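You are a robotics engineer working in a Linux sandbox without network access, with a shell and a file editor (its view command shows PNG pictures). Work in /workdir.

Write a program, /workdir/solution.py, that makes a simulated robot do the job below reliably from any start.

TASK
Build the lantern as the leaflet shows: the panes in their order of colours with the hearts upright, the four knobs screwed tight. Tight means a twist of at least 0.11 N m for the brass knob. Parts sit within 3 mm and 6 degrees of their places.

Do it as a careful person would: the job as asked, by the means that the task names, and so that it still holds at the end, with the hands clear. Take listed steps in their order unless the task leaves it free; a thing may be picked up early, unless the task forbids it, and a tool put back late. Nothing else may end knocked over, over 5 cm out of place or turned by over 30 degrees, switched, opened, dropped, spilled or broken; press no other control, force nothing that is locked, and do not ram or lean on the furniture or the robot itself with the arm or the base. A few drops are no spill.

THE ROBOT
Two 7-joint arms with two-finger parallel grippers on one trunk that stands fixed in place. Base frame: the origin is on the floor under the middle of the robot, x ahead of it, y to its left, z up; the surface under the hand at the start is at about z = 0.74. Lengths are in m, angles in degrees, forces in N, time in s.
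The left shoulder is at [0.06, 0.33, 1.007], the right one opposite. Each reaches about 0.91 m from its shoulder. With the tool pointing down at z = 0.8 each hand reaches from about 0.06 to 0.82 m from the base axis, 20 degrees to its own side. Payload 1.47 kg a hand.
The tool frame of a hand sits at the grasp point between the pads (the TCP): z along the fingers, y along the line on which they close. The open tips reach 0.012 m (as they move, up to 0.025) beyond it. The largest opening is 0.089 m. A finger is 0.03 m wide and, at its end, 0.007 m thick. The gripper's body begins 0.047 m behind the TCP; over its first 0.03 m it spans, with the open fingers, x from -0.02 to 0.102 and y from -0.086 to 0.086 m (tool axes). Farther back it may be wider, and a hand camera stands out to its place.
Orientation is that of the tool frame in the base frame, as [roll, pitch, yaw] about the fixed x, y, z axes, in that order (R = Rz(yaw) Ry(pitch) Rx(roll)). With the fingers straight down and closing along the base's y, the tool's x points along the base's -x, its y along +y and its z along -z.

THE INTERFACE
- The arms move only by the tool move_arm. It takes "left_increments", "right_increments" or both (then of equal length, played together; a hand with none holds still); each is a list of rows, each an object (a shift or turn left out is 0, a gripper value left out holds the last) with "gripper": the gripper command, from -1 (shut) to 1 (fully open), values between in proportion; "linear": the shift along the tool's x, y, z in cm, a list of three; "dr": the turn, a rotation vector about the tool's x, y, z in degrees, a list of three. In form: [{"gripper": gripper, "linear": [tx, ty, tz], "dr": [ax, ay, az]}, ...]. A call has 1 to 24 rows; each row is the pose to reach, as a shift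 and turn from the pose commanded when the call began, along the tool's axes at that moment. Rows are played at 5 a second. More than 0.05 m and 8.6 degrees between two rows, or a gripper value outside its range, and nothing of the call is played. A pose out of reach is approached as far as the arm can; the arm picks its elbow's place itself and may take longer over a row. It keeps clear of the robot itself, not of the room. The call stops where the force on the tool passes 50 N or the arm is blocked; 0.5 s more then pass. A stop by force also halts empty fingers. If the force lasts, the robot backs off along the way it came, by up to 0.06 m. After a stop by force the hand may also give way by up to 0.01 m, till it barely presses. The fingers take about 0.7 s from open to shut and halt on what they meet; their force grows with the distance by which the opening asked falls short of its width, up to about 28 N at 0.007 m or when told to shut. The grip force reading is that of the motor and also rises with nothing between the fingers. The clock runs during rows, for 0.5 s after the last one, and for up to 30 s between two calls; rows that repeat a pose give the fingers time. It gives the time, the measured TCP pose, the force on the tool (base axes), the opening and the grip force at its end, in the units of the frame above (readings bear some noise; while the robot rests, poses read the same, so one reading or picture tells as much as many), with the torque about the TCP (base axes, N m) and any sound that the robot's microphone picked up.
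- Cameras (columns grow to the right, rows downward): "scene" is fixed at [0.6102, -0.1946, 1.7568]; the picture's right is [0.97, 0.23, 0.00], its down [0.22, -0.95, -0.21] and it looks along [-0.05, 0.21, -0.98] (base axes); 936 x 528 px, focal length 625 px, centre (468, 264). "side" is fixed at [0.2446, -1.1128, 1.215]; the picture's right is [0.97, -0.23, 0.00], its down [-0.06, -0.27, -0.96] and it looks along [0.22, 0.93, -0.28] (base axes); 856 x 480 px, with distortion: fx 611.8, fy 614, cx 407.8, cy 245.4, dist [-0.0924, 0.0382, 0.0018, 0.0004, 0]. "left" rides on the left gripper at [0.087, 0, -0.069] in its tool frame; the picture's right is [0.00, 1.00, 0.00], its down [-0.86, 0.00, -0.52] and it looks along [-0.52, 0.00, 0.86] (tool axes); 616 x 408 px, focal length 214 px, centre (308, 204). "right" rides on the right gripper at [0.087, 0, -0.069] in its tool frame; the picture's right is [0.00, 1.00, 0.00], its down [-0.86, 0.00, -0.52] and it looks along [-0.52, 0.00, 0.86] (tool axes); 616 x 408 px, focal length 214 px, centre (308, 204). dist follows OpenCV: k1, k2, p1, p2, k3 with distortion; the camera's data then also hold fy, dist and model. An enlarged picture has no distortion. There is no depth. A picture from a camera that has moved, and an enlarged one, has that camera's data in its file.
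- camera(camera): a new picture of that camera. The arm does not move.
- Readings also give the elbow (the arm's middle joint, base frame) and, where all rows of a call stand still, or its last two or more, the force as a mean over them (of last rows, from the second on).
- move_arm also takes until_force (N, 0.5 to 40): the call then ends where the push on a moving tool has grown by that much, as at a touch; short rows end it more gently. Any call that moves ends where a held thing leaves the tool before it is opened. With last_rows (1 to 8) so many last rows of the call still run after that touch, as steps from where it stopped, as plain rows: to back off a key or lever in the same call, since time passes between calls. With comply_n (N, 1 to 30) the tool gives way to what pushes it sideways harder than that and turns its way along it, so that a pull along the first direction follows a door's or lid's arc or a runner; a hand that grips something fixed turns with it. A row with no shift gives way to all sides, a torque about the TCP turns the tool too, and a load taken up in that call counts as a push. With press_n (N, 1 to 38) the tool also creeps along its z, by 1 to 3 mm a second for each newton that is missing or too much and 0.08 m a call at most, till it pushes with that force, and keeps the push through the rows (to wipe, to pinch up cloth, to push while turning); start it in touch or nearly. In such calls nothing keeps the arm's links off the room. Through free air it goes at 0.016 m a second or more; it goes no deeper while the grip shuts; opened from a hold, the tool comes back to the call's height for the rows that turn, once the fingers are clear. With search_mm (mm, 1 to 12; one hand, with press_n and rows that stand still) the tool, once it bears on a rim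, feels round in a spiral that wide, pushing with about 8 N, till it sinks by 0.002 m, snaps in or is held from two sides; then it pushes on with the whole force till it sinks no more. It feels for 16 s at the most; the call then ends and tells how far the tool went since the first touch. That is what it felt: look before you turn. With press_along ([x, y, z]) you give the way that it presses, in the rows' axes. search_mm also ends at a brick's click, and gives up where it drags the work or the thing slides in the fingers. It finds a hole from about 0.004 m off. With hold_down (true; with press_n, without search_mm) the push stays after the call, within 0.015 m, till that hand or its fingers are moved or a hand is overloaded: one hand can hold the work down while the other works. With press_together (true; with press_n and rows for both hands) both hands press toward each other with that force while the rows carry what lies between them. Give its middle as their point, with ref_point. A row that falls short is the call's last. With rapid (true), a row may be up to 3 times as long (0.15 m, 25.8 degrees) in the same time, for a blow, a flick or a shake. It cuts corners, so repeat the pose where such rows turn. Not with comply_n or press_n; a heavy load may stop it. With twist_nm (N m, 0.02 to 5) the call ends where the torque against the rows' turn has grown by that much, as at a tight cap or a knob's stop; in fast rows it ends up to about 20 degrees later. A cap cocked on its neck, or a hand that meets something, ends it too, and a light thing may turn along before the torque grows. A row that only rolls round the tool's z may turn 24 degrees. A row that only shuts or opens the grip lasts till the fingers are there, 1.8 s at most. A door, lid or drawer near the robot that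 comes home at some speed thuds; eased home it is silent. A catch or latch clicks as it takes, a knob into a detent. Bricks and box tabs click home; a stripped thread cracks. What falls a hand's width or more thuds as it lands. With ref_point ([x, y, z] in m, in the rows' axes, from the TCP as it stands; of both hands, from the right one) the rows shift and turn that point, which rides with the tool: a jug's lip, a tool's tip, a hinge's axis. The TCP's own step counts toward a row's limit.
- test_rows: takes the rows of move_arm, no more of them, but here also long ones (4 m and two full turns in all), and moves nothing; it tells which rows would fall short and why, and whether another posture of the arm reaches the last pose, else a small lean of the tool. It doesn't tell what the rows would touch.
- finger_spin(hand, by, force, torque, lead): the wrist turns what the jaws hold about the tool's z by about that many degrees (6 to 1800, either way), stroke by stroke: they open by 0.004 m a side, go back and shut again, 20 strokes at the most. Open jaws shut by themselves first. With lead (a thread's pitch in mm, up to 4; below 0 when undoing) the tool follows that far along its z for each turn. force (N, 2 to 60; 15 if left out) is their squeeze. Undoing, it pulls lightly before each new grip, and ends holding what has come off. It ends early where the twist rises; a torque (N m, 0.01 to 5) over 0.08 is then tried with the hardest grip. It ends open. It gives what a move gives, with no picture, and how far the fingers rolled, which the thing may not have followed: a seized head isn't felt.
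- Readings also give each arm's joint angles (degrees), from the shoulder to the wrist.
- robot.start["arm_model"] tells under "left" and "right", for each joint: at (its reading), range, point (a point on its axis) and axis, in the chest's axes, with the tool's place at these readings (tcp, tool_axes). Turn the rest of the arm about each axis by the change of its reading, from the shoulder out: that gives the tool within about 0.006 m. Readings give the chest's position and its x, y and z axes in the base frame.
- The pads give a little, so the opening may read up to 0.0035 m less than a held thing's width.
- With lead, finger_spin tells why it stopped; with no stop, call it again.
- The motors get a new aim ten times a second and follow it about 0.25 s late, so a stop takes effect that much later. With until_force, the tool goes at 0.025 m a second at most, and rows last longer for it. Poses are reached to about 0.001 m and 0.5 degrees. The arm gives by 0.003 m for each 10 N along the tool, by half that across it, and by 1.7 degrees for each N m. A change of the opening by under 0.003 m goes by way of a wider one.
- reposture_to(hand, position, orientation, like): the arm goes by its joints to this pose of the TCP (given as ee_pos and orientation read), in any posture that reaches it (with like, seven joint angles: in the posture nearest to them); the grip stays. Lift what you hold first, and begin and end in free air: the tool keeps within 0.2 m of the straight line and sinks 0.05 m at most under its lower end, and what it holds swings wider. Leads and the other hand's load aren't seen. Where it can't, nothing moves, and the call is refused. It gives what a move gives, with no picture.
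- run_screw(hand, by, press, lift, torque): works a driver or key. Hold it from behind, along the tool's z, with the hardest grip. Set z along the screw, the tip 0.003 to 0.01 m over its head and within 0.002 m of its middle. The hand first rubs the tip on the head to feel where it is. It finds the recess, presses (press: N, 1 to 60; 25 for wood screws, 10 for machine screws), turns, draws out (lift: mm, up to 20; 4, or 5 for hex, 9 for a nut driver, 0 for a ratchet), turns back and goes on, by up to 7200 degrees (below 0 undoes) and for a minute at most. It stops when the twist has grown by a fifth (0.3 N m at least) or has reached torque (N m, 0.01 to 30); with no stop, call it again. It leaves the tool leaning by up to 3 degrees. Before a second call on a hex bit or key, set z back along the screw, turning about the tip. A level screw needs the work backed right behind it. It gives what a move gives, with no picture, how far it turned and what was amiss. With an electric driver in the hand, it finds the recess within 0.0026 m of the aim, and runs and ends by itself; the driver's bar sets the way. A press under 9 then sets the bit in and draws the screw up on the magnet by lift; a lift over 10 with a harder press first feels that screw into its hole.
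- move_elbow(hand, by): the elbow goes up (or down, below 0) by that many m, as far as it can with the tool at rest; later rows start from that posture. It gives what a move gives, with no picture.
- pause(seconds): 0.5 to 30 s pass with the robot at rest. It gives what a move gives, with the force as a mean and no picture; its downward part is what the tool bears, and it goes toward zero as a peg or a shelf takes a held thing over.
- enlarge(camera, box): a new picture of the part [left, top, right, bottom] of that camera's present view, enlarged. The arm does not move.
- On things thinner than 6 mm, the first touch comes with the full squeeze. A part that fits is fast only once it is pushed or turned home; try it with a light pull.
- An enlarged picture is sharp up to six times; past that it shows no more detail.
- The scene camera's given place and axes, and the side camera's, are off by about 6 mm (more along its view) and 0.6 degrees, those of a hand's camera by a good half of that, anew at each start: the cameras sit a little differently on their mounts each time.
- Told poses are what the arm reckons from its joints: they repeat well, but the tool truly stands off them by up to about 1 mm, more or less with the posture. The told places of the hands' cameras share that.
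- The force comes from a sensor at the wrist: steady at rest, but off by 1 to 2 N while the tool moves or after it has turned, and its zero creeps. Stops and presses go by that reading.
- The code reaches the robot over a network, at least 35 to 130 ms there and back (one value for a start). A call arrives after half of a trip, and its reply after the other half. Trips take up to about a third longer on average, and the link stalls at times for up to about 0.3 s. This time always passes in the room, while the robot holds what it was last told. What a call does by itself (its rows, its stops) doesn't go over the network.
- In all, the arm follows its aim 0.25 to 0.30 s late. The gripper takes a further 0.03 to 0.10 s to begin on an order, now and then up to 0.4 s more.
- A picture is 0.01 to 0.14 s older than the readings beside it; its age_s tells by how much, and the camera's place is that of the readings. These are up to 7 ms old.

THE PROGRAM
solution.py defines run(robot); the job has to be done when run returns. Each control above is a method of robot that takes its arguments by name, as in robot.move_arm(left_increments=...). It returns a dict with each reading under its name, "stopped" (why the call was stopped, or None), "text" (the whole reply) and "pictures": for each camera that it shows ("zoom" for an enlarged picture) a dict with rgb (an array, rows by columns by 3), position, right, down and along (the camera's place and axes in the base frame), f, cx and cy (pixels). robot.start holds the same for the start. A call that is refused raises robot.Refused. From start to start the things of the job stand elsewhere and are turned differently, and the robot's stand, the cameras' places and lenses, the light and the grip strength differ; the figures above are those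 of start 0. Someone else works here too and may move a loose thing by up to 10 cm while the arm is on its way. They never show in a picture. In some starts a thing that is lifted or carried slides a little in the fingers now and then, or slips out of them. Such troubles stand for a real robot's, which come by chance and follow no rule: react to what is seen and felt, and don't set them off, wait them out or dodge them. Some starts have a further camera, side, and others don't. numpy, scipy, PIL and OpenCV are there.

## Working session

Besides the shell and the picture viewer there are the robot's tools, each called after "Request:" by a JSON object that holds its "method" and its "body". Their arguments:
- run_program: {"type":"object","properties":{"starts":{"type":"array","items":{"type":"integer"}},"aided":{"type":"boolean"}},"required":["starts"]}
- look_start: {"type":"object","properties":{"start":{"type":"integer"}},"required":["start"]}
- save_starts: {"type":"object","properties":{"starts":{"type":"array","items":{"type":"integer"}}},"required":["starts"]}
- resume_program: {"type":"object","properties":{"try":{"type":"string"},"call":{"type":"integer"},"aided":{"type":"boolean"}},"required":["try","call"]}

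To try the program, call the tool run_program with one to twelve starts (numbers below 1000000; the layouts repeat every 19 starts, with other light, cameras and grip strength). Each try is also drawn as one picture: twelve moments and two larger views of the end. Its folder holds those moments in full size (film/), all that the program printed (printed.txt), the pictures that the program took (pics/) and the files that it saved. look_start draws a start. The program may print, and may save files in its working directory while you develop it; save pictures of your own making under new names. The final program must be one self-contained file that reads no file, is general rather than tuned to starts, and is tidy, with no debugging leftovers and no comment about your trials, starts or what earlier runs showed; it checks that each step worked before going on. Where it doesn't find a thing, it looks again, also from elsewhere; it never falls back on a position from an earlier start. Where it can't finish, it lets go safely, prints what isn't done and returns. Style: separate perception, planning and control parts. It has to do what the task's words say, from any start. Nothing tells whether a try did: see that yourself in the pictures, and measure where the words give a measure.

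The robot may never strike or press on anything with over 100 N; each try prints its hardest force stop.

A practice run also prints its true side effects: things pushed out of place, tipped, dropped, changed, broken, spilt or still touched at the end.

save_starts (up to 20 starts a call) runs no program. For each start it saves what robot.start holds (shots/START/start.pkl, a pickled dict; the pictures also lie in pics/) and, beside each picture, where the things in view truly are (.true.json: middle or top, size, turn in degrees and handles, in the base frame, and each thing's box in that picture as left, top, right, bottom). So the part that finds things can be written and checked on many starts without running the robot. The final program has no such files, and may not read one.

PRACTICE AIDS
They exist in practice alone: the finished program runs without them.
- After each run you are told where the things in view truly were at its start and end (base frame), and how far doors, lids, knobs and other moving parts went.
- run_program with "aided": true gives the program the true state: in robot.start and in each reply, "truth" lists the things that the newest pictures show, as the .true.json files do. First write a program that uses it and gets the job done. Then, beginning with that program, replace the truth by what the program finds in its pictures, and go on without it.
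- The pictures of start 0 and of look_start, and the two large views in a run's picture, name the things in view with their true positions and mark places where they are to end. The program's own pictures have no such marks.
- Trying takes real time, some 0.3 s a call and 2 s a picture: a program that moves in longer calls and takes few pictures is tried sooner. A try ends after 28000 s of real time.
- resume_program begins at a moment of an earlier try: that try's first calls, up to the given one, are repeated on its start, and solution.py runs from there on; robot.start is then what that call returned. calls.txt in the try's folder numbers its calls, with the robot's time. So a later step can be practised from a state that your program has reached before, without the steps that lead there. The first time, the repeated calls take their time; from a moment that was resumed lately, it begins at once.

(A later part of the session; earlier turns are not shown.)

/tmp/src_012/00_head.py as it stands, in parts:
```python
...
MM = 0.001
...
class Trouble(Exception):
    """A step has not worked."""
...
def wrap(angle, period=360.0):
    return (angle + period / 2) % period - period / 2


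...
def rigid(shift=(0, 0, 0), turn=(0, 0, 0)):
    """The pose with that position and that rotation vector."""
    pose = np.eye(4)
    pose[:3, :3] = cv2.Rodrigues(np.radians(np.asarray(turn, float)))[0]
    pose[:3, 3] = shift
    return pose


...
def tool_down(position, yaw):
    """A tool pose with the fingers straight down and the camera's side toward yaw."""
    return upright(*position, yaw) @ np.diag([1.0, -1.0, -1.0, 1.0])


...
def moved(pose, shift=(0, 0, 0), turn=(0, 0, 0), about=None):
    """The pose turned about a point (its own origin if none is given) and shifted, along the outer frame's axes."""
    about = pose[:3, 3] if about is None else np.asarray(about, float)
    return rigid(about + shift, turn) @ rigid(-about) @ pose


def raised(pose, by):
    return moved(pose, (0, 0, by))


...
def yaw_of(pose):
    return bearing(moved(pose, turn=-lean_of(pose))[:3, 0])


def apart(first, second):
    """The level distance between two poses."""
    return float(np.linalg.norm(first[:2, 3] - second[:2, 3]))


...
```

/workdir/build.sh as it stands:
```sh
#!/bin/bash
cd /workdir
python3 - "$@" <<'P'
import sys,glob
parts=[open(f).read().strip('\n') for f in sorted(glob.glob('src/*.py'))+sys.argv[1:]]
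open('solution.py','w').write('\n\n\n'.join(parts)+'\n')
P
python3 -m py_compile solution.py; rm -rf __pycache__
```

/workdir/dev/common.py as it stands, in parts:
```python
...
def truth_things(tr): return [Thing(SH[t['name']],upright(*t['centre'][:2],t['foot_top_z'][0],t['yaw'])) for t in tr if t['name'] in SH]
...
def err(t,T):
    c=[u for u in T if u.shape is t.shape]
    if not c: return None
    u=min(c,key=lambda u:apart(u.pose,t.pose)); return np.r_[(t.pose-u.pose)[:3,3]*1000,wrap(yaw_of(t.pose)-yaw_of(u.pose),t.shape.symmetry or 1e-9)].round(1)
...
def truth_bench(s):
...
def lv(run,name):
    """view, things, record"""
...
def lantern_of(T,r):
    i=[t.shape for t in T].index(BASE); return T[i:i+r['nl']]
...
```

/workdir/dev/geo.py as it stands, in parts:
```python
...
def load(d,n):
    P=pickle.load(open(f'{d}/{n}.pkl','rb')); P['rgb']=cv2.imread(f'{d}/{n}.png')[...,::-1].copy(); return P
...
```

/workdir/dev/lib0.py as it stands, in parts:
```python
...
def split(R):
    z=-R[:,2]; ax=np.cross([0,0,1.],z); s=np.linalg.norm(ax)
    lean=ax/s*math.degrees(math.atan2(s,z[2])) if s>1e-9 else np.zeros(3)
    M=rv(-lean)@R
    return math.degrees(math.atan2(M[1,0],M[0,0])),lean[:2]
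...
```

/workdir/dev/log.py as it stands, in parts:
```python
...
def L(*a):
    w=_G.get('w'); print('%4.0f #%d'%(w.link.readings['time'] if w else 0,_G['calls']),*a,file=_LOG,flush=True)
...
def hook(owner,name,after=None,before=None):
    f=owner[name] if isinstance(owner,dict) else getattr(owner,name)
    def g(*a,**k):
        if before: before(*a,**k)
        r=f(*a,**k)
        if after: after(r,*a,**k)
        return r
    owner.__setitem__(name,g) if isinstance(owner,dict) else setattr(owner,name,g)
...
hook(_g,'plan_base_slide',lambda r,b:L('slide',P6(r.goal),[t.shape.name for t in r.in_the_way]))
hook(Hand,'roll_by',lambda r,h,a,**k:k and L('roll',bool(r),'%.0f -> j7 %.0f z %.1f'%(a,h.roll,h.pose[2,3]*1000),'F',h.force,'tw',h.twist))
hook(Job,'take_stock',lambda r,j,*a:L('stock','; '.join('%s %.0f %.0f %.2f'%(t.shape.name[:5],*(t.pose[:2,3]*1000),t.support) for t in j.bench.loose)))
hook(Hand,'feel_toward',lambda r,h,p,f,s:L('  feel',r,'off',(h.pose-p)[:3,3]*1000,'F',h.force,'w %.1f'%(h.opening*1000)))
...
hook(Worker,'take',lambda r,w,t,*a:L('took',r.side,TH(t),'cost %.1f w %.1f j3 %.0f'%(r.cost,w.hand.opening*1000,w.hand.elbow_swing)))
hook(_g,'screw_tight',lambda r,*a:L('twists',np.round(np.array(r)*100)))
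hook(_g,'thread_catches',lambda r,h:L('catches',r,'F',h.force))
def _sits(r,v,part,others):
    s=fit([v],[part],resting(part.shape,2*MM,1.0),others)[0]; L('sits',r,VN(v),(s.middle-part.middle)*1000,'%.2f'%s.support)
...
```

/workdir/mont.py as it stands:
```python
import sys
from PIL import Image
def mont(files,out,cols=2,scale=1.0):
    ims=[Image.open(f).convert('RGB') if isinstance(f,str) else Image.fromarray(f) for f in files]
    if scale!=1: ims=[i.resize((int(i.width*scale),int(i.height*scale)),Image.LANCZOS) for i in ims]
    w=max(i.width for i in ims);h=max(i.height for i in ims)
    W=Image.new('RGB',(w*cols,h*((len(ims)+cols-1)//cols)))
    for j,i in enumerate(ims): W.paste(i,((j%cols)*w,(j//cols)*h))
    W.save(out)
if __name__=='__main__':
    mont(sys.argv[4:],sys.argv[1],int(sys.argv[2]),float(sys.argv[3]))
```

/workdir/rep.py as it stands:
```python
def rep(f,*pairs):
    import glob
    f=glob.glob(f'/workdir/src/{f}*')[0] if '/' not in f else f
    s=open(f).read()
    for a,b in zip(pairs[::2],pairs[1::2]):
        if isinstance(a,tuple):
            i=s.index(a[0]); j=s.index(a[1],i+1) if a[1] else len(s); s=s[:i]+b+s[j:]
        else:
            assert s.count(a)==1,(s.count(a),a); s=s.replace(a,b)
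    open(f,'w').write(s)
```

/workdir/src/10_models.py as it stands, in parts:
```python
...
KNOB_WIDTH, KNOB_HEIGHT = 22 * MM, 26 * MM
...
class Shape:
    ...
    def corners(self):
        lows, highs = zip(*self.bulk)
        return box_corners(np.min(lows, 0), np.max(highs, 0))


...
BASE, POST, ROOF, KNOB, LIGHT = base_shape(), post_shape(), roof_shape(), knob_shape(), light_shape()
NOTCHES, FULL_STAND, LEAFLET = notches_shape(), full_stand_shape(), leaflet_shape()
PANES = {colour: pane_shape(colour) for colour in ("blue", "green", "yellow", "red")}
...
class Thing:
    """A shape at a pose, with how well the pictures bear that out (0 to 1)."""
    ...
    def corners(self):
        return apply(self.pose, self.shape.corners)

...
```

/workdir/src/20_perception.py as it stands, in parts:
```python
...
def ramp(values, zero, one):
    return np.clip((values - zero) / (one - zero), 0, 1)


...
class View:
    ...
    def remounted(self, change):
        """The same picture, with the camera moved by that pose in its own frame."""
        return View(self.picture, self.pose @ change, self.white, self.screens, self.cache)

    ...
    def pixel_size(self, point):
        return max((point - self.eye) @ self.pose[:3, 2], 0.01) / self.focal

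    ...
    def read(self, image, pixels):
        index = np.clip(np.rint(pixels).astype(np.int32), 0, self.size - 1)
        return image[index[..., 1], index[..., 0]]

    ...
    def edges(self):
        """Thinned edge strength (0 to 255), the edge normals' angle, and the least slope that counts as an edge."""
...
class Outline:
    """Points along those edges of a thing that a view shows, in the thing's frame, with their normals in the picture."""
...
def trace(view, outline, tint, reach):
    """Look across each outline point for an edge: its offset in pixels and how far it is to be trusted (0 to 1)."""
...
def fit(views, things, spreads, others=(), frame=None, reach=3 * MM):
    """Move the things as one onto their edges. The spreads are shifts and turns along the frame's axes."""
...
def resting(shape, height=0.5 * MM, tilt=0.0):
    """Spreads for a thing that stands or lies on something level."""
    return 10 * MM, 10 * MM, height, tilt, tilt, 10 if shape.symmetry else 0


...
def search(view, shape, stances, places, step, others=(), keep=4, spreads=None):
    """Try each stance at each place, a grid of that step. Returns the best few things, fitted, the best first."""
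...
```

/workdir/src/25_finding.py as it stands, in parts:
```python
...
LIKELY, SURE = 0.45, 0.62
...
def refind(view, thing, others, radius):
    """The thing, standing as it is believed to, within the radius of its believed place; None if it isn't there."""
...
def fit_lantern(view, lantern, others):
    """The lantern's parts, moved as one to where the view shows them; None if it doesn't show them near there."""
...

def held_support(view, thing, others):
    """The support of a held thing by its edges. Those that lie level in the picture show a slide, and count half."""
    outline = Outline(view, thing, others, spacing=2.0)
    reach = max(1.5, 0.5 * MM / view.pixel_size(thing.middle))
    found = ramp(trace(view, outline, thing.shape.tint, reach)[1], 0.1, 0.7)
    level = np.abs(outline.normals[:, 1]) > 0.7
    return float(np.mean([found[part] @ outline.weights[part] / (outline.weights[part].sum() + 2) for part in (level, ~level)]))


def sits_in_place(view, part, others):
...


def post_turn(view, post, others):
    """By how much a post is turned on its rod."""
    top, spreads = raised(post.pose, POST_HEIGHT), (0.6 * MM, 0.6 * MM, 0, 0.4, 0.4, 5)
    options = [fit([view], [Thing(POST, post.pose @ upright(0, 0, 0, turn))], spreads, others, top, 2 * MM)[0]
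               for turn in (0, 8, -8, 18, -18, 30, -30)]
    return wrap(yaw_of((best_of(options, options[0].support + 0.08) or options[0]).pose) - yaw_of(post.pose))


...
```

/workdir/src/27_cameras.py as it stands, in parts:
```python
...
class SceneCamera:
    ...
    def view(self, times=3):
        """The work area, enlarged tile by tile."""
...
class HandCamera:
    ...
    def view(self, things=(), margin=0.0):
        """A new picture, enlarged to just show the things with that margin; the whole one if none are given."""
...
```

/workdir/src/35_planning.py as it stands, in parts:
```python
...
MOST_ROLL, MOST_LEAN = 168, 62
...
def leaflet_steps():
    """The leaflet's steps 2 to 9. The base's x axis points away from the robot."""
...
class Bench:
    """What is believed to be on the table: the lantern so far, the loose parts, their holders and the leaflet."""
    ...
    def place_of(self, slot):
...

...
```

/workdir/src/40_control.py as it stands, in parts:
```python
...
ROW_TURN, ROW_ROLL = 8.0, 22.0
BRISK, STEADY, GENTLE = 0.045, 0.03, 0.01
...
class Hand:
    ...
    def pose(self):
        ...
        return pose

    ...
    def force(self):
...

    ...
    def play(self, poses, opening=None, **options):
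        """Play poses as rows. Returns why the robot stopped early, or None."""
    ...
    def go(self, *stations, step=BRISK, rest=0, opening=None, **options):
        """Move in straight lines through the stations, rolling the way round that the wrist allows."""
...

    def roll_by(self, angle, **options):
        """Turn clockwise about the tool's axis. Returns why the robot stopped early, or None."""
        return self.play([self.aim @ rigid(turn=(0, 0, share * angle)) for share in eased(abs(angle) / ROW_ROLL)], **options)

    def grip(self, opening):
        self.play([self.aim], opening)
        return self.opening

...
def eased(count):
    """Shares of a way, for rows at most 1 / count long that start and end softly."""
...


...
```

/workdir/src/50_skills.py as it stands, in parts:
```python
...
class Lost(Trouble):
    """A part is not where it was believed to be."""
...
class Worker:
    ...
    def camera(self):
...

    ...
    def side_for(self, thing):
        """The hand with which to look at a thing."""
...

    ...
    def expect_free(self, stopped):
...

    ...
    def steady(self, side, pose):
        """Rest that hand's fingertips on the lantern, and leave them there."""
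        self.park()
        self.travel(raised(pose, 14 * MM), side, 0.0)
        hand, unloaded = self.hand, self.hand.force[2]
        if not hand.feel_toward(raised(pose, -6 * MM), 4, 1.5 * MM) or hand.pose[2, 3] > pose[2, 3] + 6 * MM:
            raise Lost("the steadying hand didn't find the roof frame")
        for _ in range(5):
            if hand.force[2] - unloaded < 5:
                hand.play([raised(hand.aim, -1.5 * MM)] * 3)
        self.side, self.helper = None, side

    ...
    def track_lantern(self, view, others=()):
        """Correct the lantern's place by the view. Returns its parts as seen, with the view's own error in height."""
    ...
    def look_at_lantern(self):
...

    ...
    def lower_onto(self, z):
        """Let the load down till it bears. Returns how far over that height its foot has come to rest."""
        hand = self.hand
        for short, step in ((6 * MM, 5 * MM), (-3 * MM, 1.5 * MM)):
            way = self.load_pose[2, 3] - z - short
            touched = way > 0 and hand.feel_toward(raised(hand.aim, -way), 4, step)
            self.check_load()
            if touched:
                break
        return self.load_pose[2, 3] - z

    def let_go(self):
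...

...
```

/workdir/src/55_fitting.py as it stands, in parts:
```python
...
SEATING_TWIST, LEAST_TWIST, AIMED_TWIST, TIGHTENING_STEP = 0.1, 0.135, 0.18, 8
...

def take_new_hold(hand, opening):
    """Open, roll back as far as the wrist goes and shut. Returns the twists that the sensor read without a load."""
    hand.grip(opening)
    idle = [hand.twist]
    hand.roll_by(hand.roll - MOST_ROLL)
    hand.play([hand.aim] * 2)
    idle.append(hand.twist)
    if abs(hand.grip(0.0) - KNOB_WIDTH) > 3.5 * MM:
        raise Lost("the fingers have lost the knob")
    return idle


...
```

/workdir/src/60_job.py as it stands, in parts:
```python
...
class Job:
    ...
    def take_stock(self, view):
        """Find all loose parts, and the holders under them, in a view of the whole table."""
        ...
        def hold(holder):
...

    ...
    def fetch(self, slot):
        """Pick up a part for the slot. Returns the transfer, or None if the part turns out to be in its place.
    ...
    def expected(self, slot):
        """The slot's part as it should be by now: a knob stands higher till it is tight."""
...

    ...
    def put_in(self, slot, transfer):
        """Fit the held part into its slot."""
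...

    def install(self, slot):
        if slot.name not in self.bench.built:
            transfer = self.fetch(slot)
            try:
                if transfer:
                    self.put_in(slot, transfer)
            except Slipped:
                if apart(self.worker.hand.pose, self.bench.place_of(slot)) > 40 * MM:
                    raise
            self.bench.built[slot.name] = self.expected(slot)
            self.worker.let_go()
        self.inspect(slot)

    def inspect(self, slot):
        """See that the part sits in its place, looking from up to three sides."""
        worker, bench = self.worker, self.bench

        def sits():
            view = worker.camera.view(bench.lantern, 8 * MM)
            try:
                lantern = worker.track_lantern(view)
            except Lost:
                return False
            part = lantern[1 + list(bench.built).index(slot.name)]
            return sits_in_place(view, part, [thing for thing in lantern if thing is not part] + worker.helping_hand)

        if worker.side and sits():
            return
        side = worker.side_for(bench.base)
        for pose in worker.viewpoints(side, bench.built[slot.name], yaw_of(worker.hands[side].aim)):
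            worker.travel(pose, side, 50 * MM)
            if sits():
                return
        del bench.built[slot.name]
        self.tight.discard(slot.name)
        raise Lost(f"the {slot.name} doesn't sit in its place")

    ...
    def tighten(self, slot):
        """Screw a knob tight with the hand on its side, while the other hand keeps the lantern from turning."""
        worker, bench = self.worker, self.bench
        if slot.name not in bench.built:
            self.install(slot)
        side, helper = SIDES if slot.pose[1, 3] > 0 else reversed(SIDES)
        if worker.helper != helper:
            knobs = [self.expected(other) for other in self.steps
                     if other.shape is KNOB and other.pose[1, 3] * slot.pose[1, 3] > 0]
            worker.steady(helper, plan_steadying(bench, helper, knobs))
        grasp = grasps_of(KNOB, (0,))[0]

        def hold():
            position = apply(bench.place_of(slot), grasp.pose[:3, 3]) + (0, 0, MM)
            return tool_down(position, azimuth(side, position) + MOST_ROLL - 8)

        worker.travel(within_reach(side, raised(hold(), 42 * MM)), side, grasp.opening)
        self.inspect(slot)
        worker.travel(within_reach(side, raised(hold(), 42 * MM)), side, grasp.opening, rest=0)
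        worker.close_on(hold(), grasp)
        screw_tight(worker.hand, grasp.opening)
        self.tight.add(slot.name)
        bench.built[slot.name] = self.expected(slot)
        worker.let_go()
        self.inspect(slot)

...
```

```bash
cd /workdir && python3 - <<'E'
from rep import rep
rep('40',("    def roll_by","    def grip"),'''    def roll_by(self, angle, rest=0, **options):
        """Turn clockwise about the tool's upright axis. Returns why the robot stopped early, or None."""
        start = self.aim
        shares = [*eased(abs(angle) / ROW_ROLL), *[1.0] * rest]
        stopped = self.play([start @ rigid(turn=(0, 0, share * angle)) for share in shares], **options)
        if stopped:
            self.go(tool_down(start[:3, 3], yaw_of(self.aim)), step=GENTLE)
        return stopped

''')
rep('50','''        hand, unloaded = self.hand, self.hand.force[2]
        if not hand''','''        hand = self.hand
        if not hand''','''        for _ in range(5):
            if hand.force[2] - unloaded < 5:
                hand.play([raised(hand.aim, -1.5 * MM)] * 3)''','''        unloaded = hand.force[2]
        for _ in range(6):
            if hand.force[2] - unloaded < 4:
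                hand.play([raised(hand.aim, -1.2 * MM)] * 3)''')
rep('55',("def take_new_hold",None),'''def take_new_hold(worker, opening, hold):
    """Open, roll back as far as the wrist goes, centre on the knob and shut. Returns twists read without a load.

    hold() gives the tool pose on the knob for the lantern's present place.
    """
    hand = worker.hand
    hand.grip(opening)
    idle = [hand.twist]
    worker.expect_free(hand.roll_by(hand.roll - MOST_ROLL, rest=2))
    idle.append(hand.twist)
    worker.look_at_lantern()
    if apart(hand.pose, hold()) > 0.7 * MM:
        worker.expect_free(hand.go(moved(hand.aim, (hold() - hand.pose)[:3, 3]), step=GENTLE))
    if abs(hand.grip(0.0) - KNOB_WIDTH) > 3.5 * MM:
        raise Lost("the fingers have lost the knob")
    return idle


def screw_tight(worker, opening, hold):
    """Turn the held knob down in long strokes, then in small steps till several readings together show it tight."""
    hand, idle, seated = worker.hand, [], False
    for _ in range(14):
        idle += take_new_hold(worker, opening, hold)
        if not seated and not hand.roll_by(hand.roll + MOST_ROLL, twist_nm=SEATING_TWIST):
            seated = hand.twist - np.mean(idle) > 0.7 * SEATING_TWIST
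            continue
        twists, seated = [], True
        while seated and hand.roll > TIGHTENING_STEP - MOST_ROLL:
            worker.expect_free(hand.roll_by(TIGHTENING_STEP, rest=1))
            twists.append(hand.twist - np.mean(idle))
            if len(twists) >= 4 and np.mean(twists[-3:]) > AIMED_TWIST or len(twists) >= 16 and np.mean(twists[-8:]) > LEAST_TWIST:
                return
            seated = len(twists) < 4 or np.mean(twists[-4:]) > 0.4 * SEATING_TWIST
    raise Trouble("the knob turns without getting tight")
''')
rep('60',"screw_tight(worker.hand, grasp.opening)","screw_tight(worker, grasp.opening, hold)")
rep('dev/log.py',("hook(Hand,'roll_by'","hook(Job,'take_stock'"),'''def _roll(r,h,a,**k):
    if 'twist_nm' in k: L('roll',bool(r),'%.0f -> j7 %.0f j3 %.0f'%(a,h.roll,h.elbow_swing),h.pose[:3,3]*1000,'F',h.force,'tw',h.twist); _G.setdefault('tw',[]).append('|')
    elif a==TIGHTENING_STEP: _G.setdefault('tw',[]).append(round(h.twist*100))
hook(Hand,'roll_by',_roll)
hook(_g,'take_new_hold',lambda r,*a:(_G.setdefault('idle',[]).extend(r),_G.setdefault('tw',[]).append('/')))
''',"hook(_g,'screw_tight',lambda r,*a:L('twists',np.round(np.array(r)*100)))","hook(_g,'screw_tight',lambda r,w,*a:L('twists',*_G.pop('tw'),'idle %.1f'%(100*np.mean(_G.pop('idle'))),'helper',w.hands[w.helper].force))")
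E
cat > /tmp/t1.py <<'E'
exec(open('/workdir/dev/common.py').read())
import os,re
for d in sorted(glob.glob('runs/012_*')):
    run=os.path.basename(d)
    V=pickle.load(open(d+'/views.pkl','rb')); log=open(d+'/log.txt').read()
    st=sorted(glob.glob(d+'/state*.pkl'),key=lambda f:int(re.findall(r'state(\d+)',f)[0]))
    if len(st)<2: print(run,'none'); continue
    S=pickle.load(open(st[1],'rb'))
    v,T,r=lv(run,1); v=v.remounted(S['scene'])
    j=Job.__new__(Job); j.bench=b=Bench(); j.steps=leaflet_steps(); b.table=S['table']; b.leaflet=S['leaflet'] and Thing(LEAFLET,S['leaflet'][1]); b.base=Thing(BASE,S['base'][1])
    t0=time.time(); j.take_stock(v); TT=truth_bench(int(run[9:])%19).loose
    print(run,len(b.loose),'worst %.1f'%max(np.hypot(*err(t,TT)[:2]) for t in b.loose),'minsup %.2f'%min(t.support for t in b.loose),[(err(t,TT)[:2],round(t.support,2)) for t in b.loose if t.shape is LIGHT],'%.0fs'%(time.time()-t0),end=' ')
    for n in re.findall(r'refind (v\d+) tea',log):
        v,T,r=lv(run,n); t=[x for x in T if x.shape is LIGHT][0]; f=refind(v,t,[x for x in T if x is not t],.018)
        print(n,f and (err(f,truth_things(r['truth']))[:3],round(f.support,2)),end=' ')
        v,T,r=lv(run,int(n[1:])+1); t=[x for x in T if x.shape is LIGHT][0]; print('close %.2f'%fit([v],[t],resting(LIGHT),[x for x in T if x is not t])[0].support,end=' ')
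    print(flush=True)
E
python3 /tmp/t1.py
```

```text
012_start100 14 worst 1.8 minsup 0.80 [(array([-0.1, -0.2]), 0.91)] 11s v031 (array([-0.5, -0.4, -0.1]), 1.0) close 0.98 
012_start101 14 worst 1.3 minsup 0.79 [(array([-0.3,  0.9]), 0.97)] 10s v032 (array([0.6, 0.1, 0.3]), 0.97) close 0.98 
012_start102 none
012_start106 14 worst 2.0 minsup 0.80 [(array([-0. , -0.2]), 0.84)] 11s v010 (array([ 0.8,  0.2, -0.2]), 0.95) close 0.96 v031 (array([0.2, 0.1, 0.1]), 0.94) close 0.98 
012_start107 none
012_start108 none
012_start110 14 worst 2.1 minsup 0.75 [(array([ 1.1, -0.3]), 0.93)] 10s v031 (array([ 0.3, -1. ,  0. ]), 0.96) close 0.98 
012_start111 14 worst 0.9 minsup 0.76 [(array([ 0.4, -0.1]), 0.97)] 10s v026 (array([-0.7, -0.1, -0.3]), 0.93) close 0.00 v031 (array([ 0.4, -0.3, -1. ]), 1.0) close 1.00 
012_start112 14 worst 2.0 minsup 0.71 [(array([-0.1,  0.5]), 0.93)] 11s v027 (array([-0.2, -0.3,  0.1]), 0.99) close 0.97 
012_start113 none
012_start96 14 worst 7.0 minsup 0.57 [(array([0.4, 0.9]), 0.92)] 11s v010 (array([ 0.4,  0.8, -0.1]), 0.95) close 0.97 v034 (array([ 0.4,  0.1, -0.2]), 0.98) close 1.00 
012_start97 14 worst 1.6 minsup 0.72 [(array([-0.5,  0.2]), 0.96)] 11s v028 (array([-1. , -0.4,  0.1]), 0.99) close 0.95 
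```

```bash
cd /workdir && cat > /tmp/t2.py <<'E'
exec(open('/workdir/dev/common.py').read())
import os,re
for d in sorted(glob.glob('runs/012_*')):
    run=os.path.basename(d); lines=open(d+'/log.txt').read().split('\n'); out=[]; last=None
    for l in lines:
        m=re.search(r'lantern (v\d+)',l)
        if m: last=m.group(1)
        if ' inspect ' in l:
            v,T,r=lv(run,last); Ln=lantern_of(T,r); seen=fit_lantern(v,Ln,[t for t in T if t not in Ln])
            if not seen: out.append('NOLANT'); continue
            part=seen[-1]; oth=seen[:-1]; s=fit([v],[part],resting(part.shape,2*MM,1.),oth)[0]
            neg=[sits_in_place(v,Thing(part.shape,raised(part.pose,-dz*MM)),oth) for dz in (4,8,15)]
            o='%s%s %.2f %s'%(part.shape.name[:2],'+' if sits_in_place(v,part,oth) else '-(%s %s)'%(last,(s.middle-part.middle)*1000),s.support,''.join('Y' if x else '.' for x in neg))
            if part.shape is PANES['red']:
                TT=truth_things(r['truth']); o+=' turns '+' '.join('%.1f(%.0f)'%(post_turn(v,p,[t for t in seen if t is not p]),-wrap(err(p,TT)[3],90)) for p in seen if p.shape is POST)
            out.append(o)
    print(run,'; '.join(out),flush=True)
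E
python3 /tmp/t2.py
```

```text
012_start100 po+ 0.97 .YY; po+ 0.98 .YY; po+ 0.98 YYY; po+ 0.97 YYY; te+ 0.93 YY.; bl+ 1.00 YYY; gr+ 1.00 YYY
012_start101 po+ 0.99 .YY; po+ 0.84 Y..; po+ 0.97 .YY; po+ 0.98 .YY; te+ 0.87 YY.; bl+ 0.99 YYY; gr+ 1.00 YYY; ye+ 1.00 YYY; re+ 1.00 YYY turns 1.2(2) -0.1(1) -2.7(-2) 0.5(1); ro+ 0.90 ...; kn+ 0.98 ...
012_start102 
012_start106 po+ 0.98 .YY; po+ 0.95 .YY; po+ 0.95 .YY; po+ 0.94 YYY; te+ 0.93 Y..; bl+ 1.00 YYY; gr+ 1.00 YYY; ye+ 1.00 YYY; re+ 1.00 YYY turns 1.6(1) 0.1(0) 0.2(0) -0.0(0); ro+ 0.92 ...
012_start107 
012_start108 
012_start110 po+ 0.98 .YY; po+ 0.97 Y..; po+ 0.99 .YY; po+ 0.98 YYY; te+ 0.99 Y..; bl+ 1.00 YYY; gr+ 1.00 YYY; ye+ 1.00 YYY; re+ 1.00 YYY turns 0.1(1) 0.1(0) -3.5(-4) -1.6(-2); ro+ 0.93 ...
012_start111 po+ 0.94 .YY; po+ 0.96 .YY; po+ 0.94 YYY; po+ 0.92 YYY; te+ 0.95 Y..; bl+ 0.98 YYY; gr+ 0.99 YYY; ye+ 1.00 YYY; re+ 1.00 YYY turns -0.0(-0) 1.3(1) -0.3(-0) -0.8(-1); ro+ 0.92 ...
012_start112 po+ 0.98 .YY; po+ 0.96 ...; po+ 0.96 .YY; po+ 0.94 YYY
012_start113 
012_start96 po+ 0.96 .YY; po+ 0.97 .YY; po+ 0.92 YYY; po+ 0.94 YYY; te+ 1.00 Y..; bl+ 1.00 YYY; gr+ 1.00 YYY; ye+ 1.00 YYY; re+ 0.96 YYY turns 0.6(1) -1.9(-2) 1.4(2) 0.4(1); ro+ 0.89 ...
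012_start97 po+ 0.99 .YY; po+ 0.96 .YY; po+ 1.00 .YY; po+ 0.94 .YY; te+ 1.00 Y..; bl+ 1.00 YYY; gr+ 1.00 YYY
```

```bash
cd /workdir && cat > /tmp/t2.py <<'E'
exec(open('/workdir/dev/common.py').read())
import os,re
def top_support(view,thing,others):
    outline=Outline(view,thing,others,2.0); top=outline.points[:,2]>0.7*thing.shape.corners[-1,2]-(0 if thing.shape is not LIGHT else 1)
    if thing.shape.corners[-1,2]>.05: top=outline.points[:,2]>thing.shape.corners[-1,2]-MM
    found=ramp(trace(view,outline,thing.shape.tint,max(1.5,0.5*MM/view.pixel_size(thing.middle)))[1],.1,.8)
    return float(found[top]@outline.weights[top]/(outline.weights[top].sum()+2))
def test(v,part,oth):
    o=[]
    for dz in (0,4,8,15,30):
        p=Thing(part.shape,raised(part.pose,-dz*MM)); s=fit([v],[p],(.7*MM,.7*MM,MM,.3,.3,3*bool(part.shape.symmetry)),oth,reach=2*MM)[0]
        o.append('%.2f/%.1f'%(top_support(v,s,oth),np.linalg.norm(s.middle-p.middle)*1000))
    return ' '.join(o)
for d in sorted(glob.glob('runs/012_*'))[:8]:
    run=os.path.basename(d); lines=open(d+'/log.txt').read().split('\n'); out=[]; last=None
    for l in lines:
        m=re.search(r'lantern (v\d+)',l)
        if m: last=m.group(1)
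        if ' inspect ' in l:
            v,T,r=lv(run,last); Ln=lantern_of(T,r); seen=fit_lantern(v,Ln,[t for t in T if t not in Ln])
            part=seen[-1]; print(run[9:],last,part.shape.name[:4],test(v,part,seen[:-1]),'| prev '+test(v,seen[-2],seen[:-2]+seen[-1:]) if part.shape.name[:3] in('gre','red') else '')
E
python3 /tmp/t2.py | sort -k3,3
```

```text
100 v038 blue 0.98/0.7 0.95/0.1 0.95/0.3 0.86/0.2 0.73/0.6 
101 v039 blue 0.96/0.6 0.88/0.7 0.83/0.7 0.58/0.5 0.56/0.5 
106 v038 blue 0.99/0.3 0.95/0.3 0.95/0.4 0.90/0.2 0.67/0.1 
110 v038 blue 0.99/0.4 0.95/0.2 0.93/0.2 0.86/0.2 0.62/0.3 
111 v044 blue 0.98/0.3 0.94/0.5 0.92/0.2 0.66/0.1 0.50/0.1 
100 v042 gree 0.95/0.7 0.91/0.3 0.92/0.3 0.90/0.2 0.50/0.0 | prev 0.79/0.1 0.80/1.1 0.24/0.0 0.53/0.5 0.45/0.3
101 v043 gree 0.92/0.6 0.88/0.0 0.88/0.1 0.87/0.2 0.59/0.2 | prev 0.90/0.1 0.89/1.1 0.33/0.0 0.55/0.2 0.30/0.2
106 v042 gree 0.96/0.1 0.93/0.0 0.94/0.2 0.93/0.3 0.47/0.1 | prev 0.81/0.4 0.77/0.8 0.23/0.5 0.50/0.4 0.43/0.2
110 v042 gree 0.97/0.6 0.95/0.6 0.94/0.5 0.88/0.5 0.61/0.4 | prev 0.87/0.6 0.86/1.1 0.27/0.4 0.58/0.1 0.52/0.5
111 v048 gree 0.94/0.7 0.92/0.1 0.92/0.1 0.89/0.2 0.66/0.1 | prev 0.93/0.3 0.93/1.6 0.14/0.2 0.53/0.1 0.23/0.1
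101 v059 knob 0.87/0.6 0.66/0.5 0.41/0.5 0.18/0.0 0.00/0.0 
100 v018 post 0.84/0.2 0.50/0.7 0.37/0.5 0.29/0.3 0.24/0.2 
100 v022 post 0.80/0.2 0.45/0.5 0.46/0.2 0.27/0.3 0.32/0.6 
100 v026 post 0.78/1.5 0.37/0.5 0.34/0.9 0.27/0.3 0.26/0.5 
100 v030 post 0.81/0.4 0.43/0.3 0.42/0.2 0.26/0.1 0.23/0.1 
101 v018 post 0.85/0.2 0.54/0.8 0.44/0.2 0.39/0.4 0.37/0.2 
101 v023 post 0.65/0.3 0.30/0.4 0.28/0.3 0.23/0.7 0.14/0.2 
101 v027 post 0.74/0.2 0.39/0.2 0.34/0.4 0.28/0.2 0.35/0.7 
101 v031 post 0.82/0.3 0.49/0.5 0.39/0.2 0.30/0.3 0.34/0.6 
106 v018 post 0.82/0.3 0.47/0.6 0.42/0.2 0.26/0.2 0.23/0.1 
106 v022 post 0.80/0.3 0.47/0.3 0.41/0.2 0.33/0.2 0.23/0.1 
106 v026 post 0.77/0.3 0.47/0.4 0.41/0.3 0.26/0.2 0.24/0.1 
106 v030 post 0.85/0.7 0.42/0.5 0.42/0.3 0.27/0.5 0.36/0.4 
110 v018 post 0.85/0.5 0.47/0.5 0.49/0.3 0.33/0.3 0.41/0.2 
110 v022 post 0.74/0.3 0.37/0.4 0.36/0.4 0.21/0.4 0.22/0.5 
110 v026 post 0.85/0.2 0.45/0.3 0.44/0.4 0.26/0.2 0.33/0.3 
110 v030 post 0.84/0.5 0.50/0.5 0.44/0.4 0.34/0.1 0.37/0.3 
111 v013 post 0.76/0.2 0.44/0.5 0.44/0.2 0.29/0.2 0.30/0.5 
111 v017 post 0.80/0.2 0.45/0.3 0.48/0.3 0.33/0.2 0.29/0.2 
111 v021 post 0.72/1.1 0.35/0.2 0.37/0.3 0.25/0.1 0.32/0.2 
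111 v025 post 0.65/0.6 0.67/1.5 0.39/0.3 0.33/0.2 0.26/0.2 
101 v051 red  0.85/1.0 0.85/1.1 0.85/1.0 0.75/1.0 0.45/0.9 | prev 0.87/0.2 0.42/0.4 0.13/0.2 0.22/0.4 0.25/0.0
106 v050 red  0.87/0.1 0.86/0.2 0.85/0.2 0.63/0.0 0.51/0.1 | prev 0.87/0.8 0.84/1.2 0.06/0.1 0.43/0.0 0.35/0.8
110 v050 red  0.92/0.2 0.91/0.3 0.90/0.3 0.75/0.1 0.49/0.2 | prev 0.83/0.3 0.40/0.1 0.26/0.4 0.22/0.0 0.35/0.2
111 v062 red  0.91/0.1 0.87/0.2 0.84/0.2 0.70/0.3 0.47/0.1 | prev 0.91/0.3 0.87/1.2 0.22/0.9 0.51/0.3 0.50/0.5
101 v055 roof 0.88/0.1 0.88/3.9 0.33/2.4 0.11/1.4 0.08/0.3 
106 v054 roof 0.83/0.0 0.83/4.0 0.35/1.6 0.32/2.5 0.04/0.2 
110 v054 roof 0.87/0.0 0.86/3.9 0.40/1.9 0.18/1.4 0.07/0.4 
111 v066 roof 0.86/0.1 0.86/3.9 0.37/1.7 0.21/1.6 0.04/0.4 
100 v034 tea  0.79/0.5 0.81/1.3 0.35/0.4 0.21/0.2 0.36/0.1 
101 v035 tea  0.74/0.3 0.74/0.6 0.67/0.3 0.25/0.3 0.34/0.0 
106 v034 tea  0.79/0.3 0.82/1.7 0.32/0.6 0.20/0.1 0.35/0.1 
110 v034 tea  0.89/1.2 0.43/0.2 0.27/0.4 0.16/0.1 0.26/0.0 
111 v034 tea  0.82/0.0 0.82/1.8 0.30/0.2 0.16/0.1 0.26/0.1 
101 v047 yell 0.95/0.6 0.91/0.2 0.90/0.4 0.90/0.2 0.50/0.1 
106 v046 yell 0.99/0.2 0.95/0.1 0.95/0.4 0.87/0.2 0.46/0.1 
110 v046 yell 0.99/0.4 0.96/0.2 0.95/0.5 0.94/0.3 0.51/0.1 
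111 v058 yell 0.99/0.6 0.96/0.4 0.96/0.5 0.95/0.5 0.70/0.2 
```

```bash
cd /workdir && python3 - <<'E'
from rep import rep
rep('25',("def held_support","def post_turn"),'''def edge_support(view, thing, outline, part):
    """How well the view bears out a part of the thing's outline: 0 to 1."""
    trust = trace(view, outline, thing.shape.tint, max(1.5, 0.5 * MM / view.pixel_size(thing.middle)))[1]
    return float(ramp(trust[part], 0.1, 0.7) @ outline.weights[part] / (outline.weights[part].sum() + 2))


def held_support(view, thing, others):
    """The support of a held thing by its edges. Those that lie level in the picture show a slide, and count half."""
    outline = Outline(view, thing, others, spacing=2.0)
    level = np.abs(outline.normals[:, 1]) > 0.7
    return (edge_support(view, thing, outline, level) + edge_support(view, thing, outline, ~level)) / 2


def sits_in_place(view, part, others, felt):
    """Whether the view shows the part at its pose. If it wasn't felt to bear there, its top has to show clearly too."""
    seen = fit([view], [part], resting(part.shape, 2 * MM, 1.0), others)[0]
    off, outline = seen.middle - part.middle, Outline(view, seen, others, spacing=2.0)
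    top = outline.points[:, 2] > (0.99 * part.shape.corners[-1, 2] if part.shape.blocks else 0)
    return (seen.support > SURE and abs(off[2]) < 2.3 * MM and np.linalg.norm(off[:2]) < 3 * MM
            and (felt or edge_support(view, seen, outline, top) > SURE))


''')
rep('60',("    def install","        side = worker.side_for(bench.base)\n        for pose in"),'''    def install(self, slot):
        felt = True
        if slot.name not in self.bench.built:
            transfer = self.fetch(slot)
            try:
                if transfer:
                    self.put_in(slot, transfer)
            except Slipped:
                felt = False
                if apart(self.worker.hand.pose, self.bench.place_of(slot)) > 40 * MM:
                    raise
            self.bench.built[slot.name] = self.expected(slot)
            self.worker.let_go()
        self.inspect(slot, felt)

    def inspect(self, slot, felt=True):
        """See that the part sits in its place, looking from up to three sides."""
        worker, bench = self.worker, self.bench

        def sits():
            view = worker.camera.view(bench.lantern, 8 * MM)
            try:
                lantern = worker.track_lantern(view)
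            except Lost:
                return False
            part = lantern[1 + list(bench.built).index(slot.name)]
            return sits_in_place(view, part, [thing for thing in lantern if thing is not part] + worker.helping_hand, felt)

        if worker.side and felt and sits():
            return
''')
rep('dev/log.py',"def _sits(r,v,part,others):","def _sits(r,v,part,others,felt):")
E
./build.sh dev/log.py; python3 -c "print([(s,s%19) for s in range(114,133)])"
```

```text
[(114, 0), (115, 1), (116, 2), (117, 3), (118, 4), (119, 5), (120, 6), (121, 7), (122, 8), (123, 9), (124, 10), (125, 11), (126, 12), (127, 13), (128, 14), (129, 15), (130, 16), (131, 17), (132, 18)]
```

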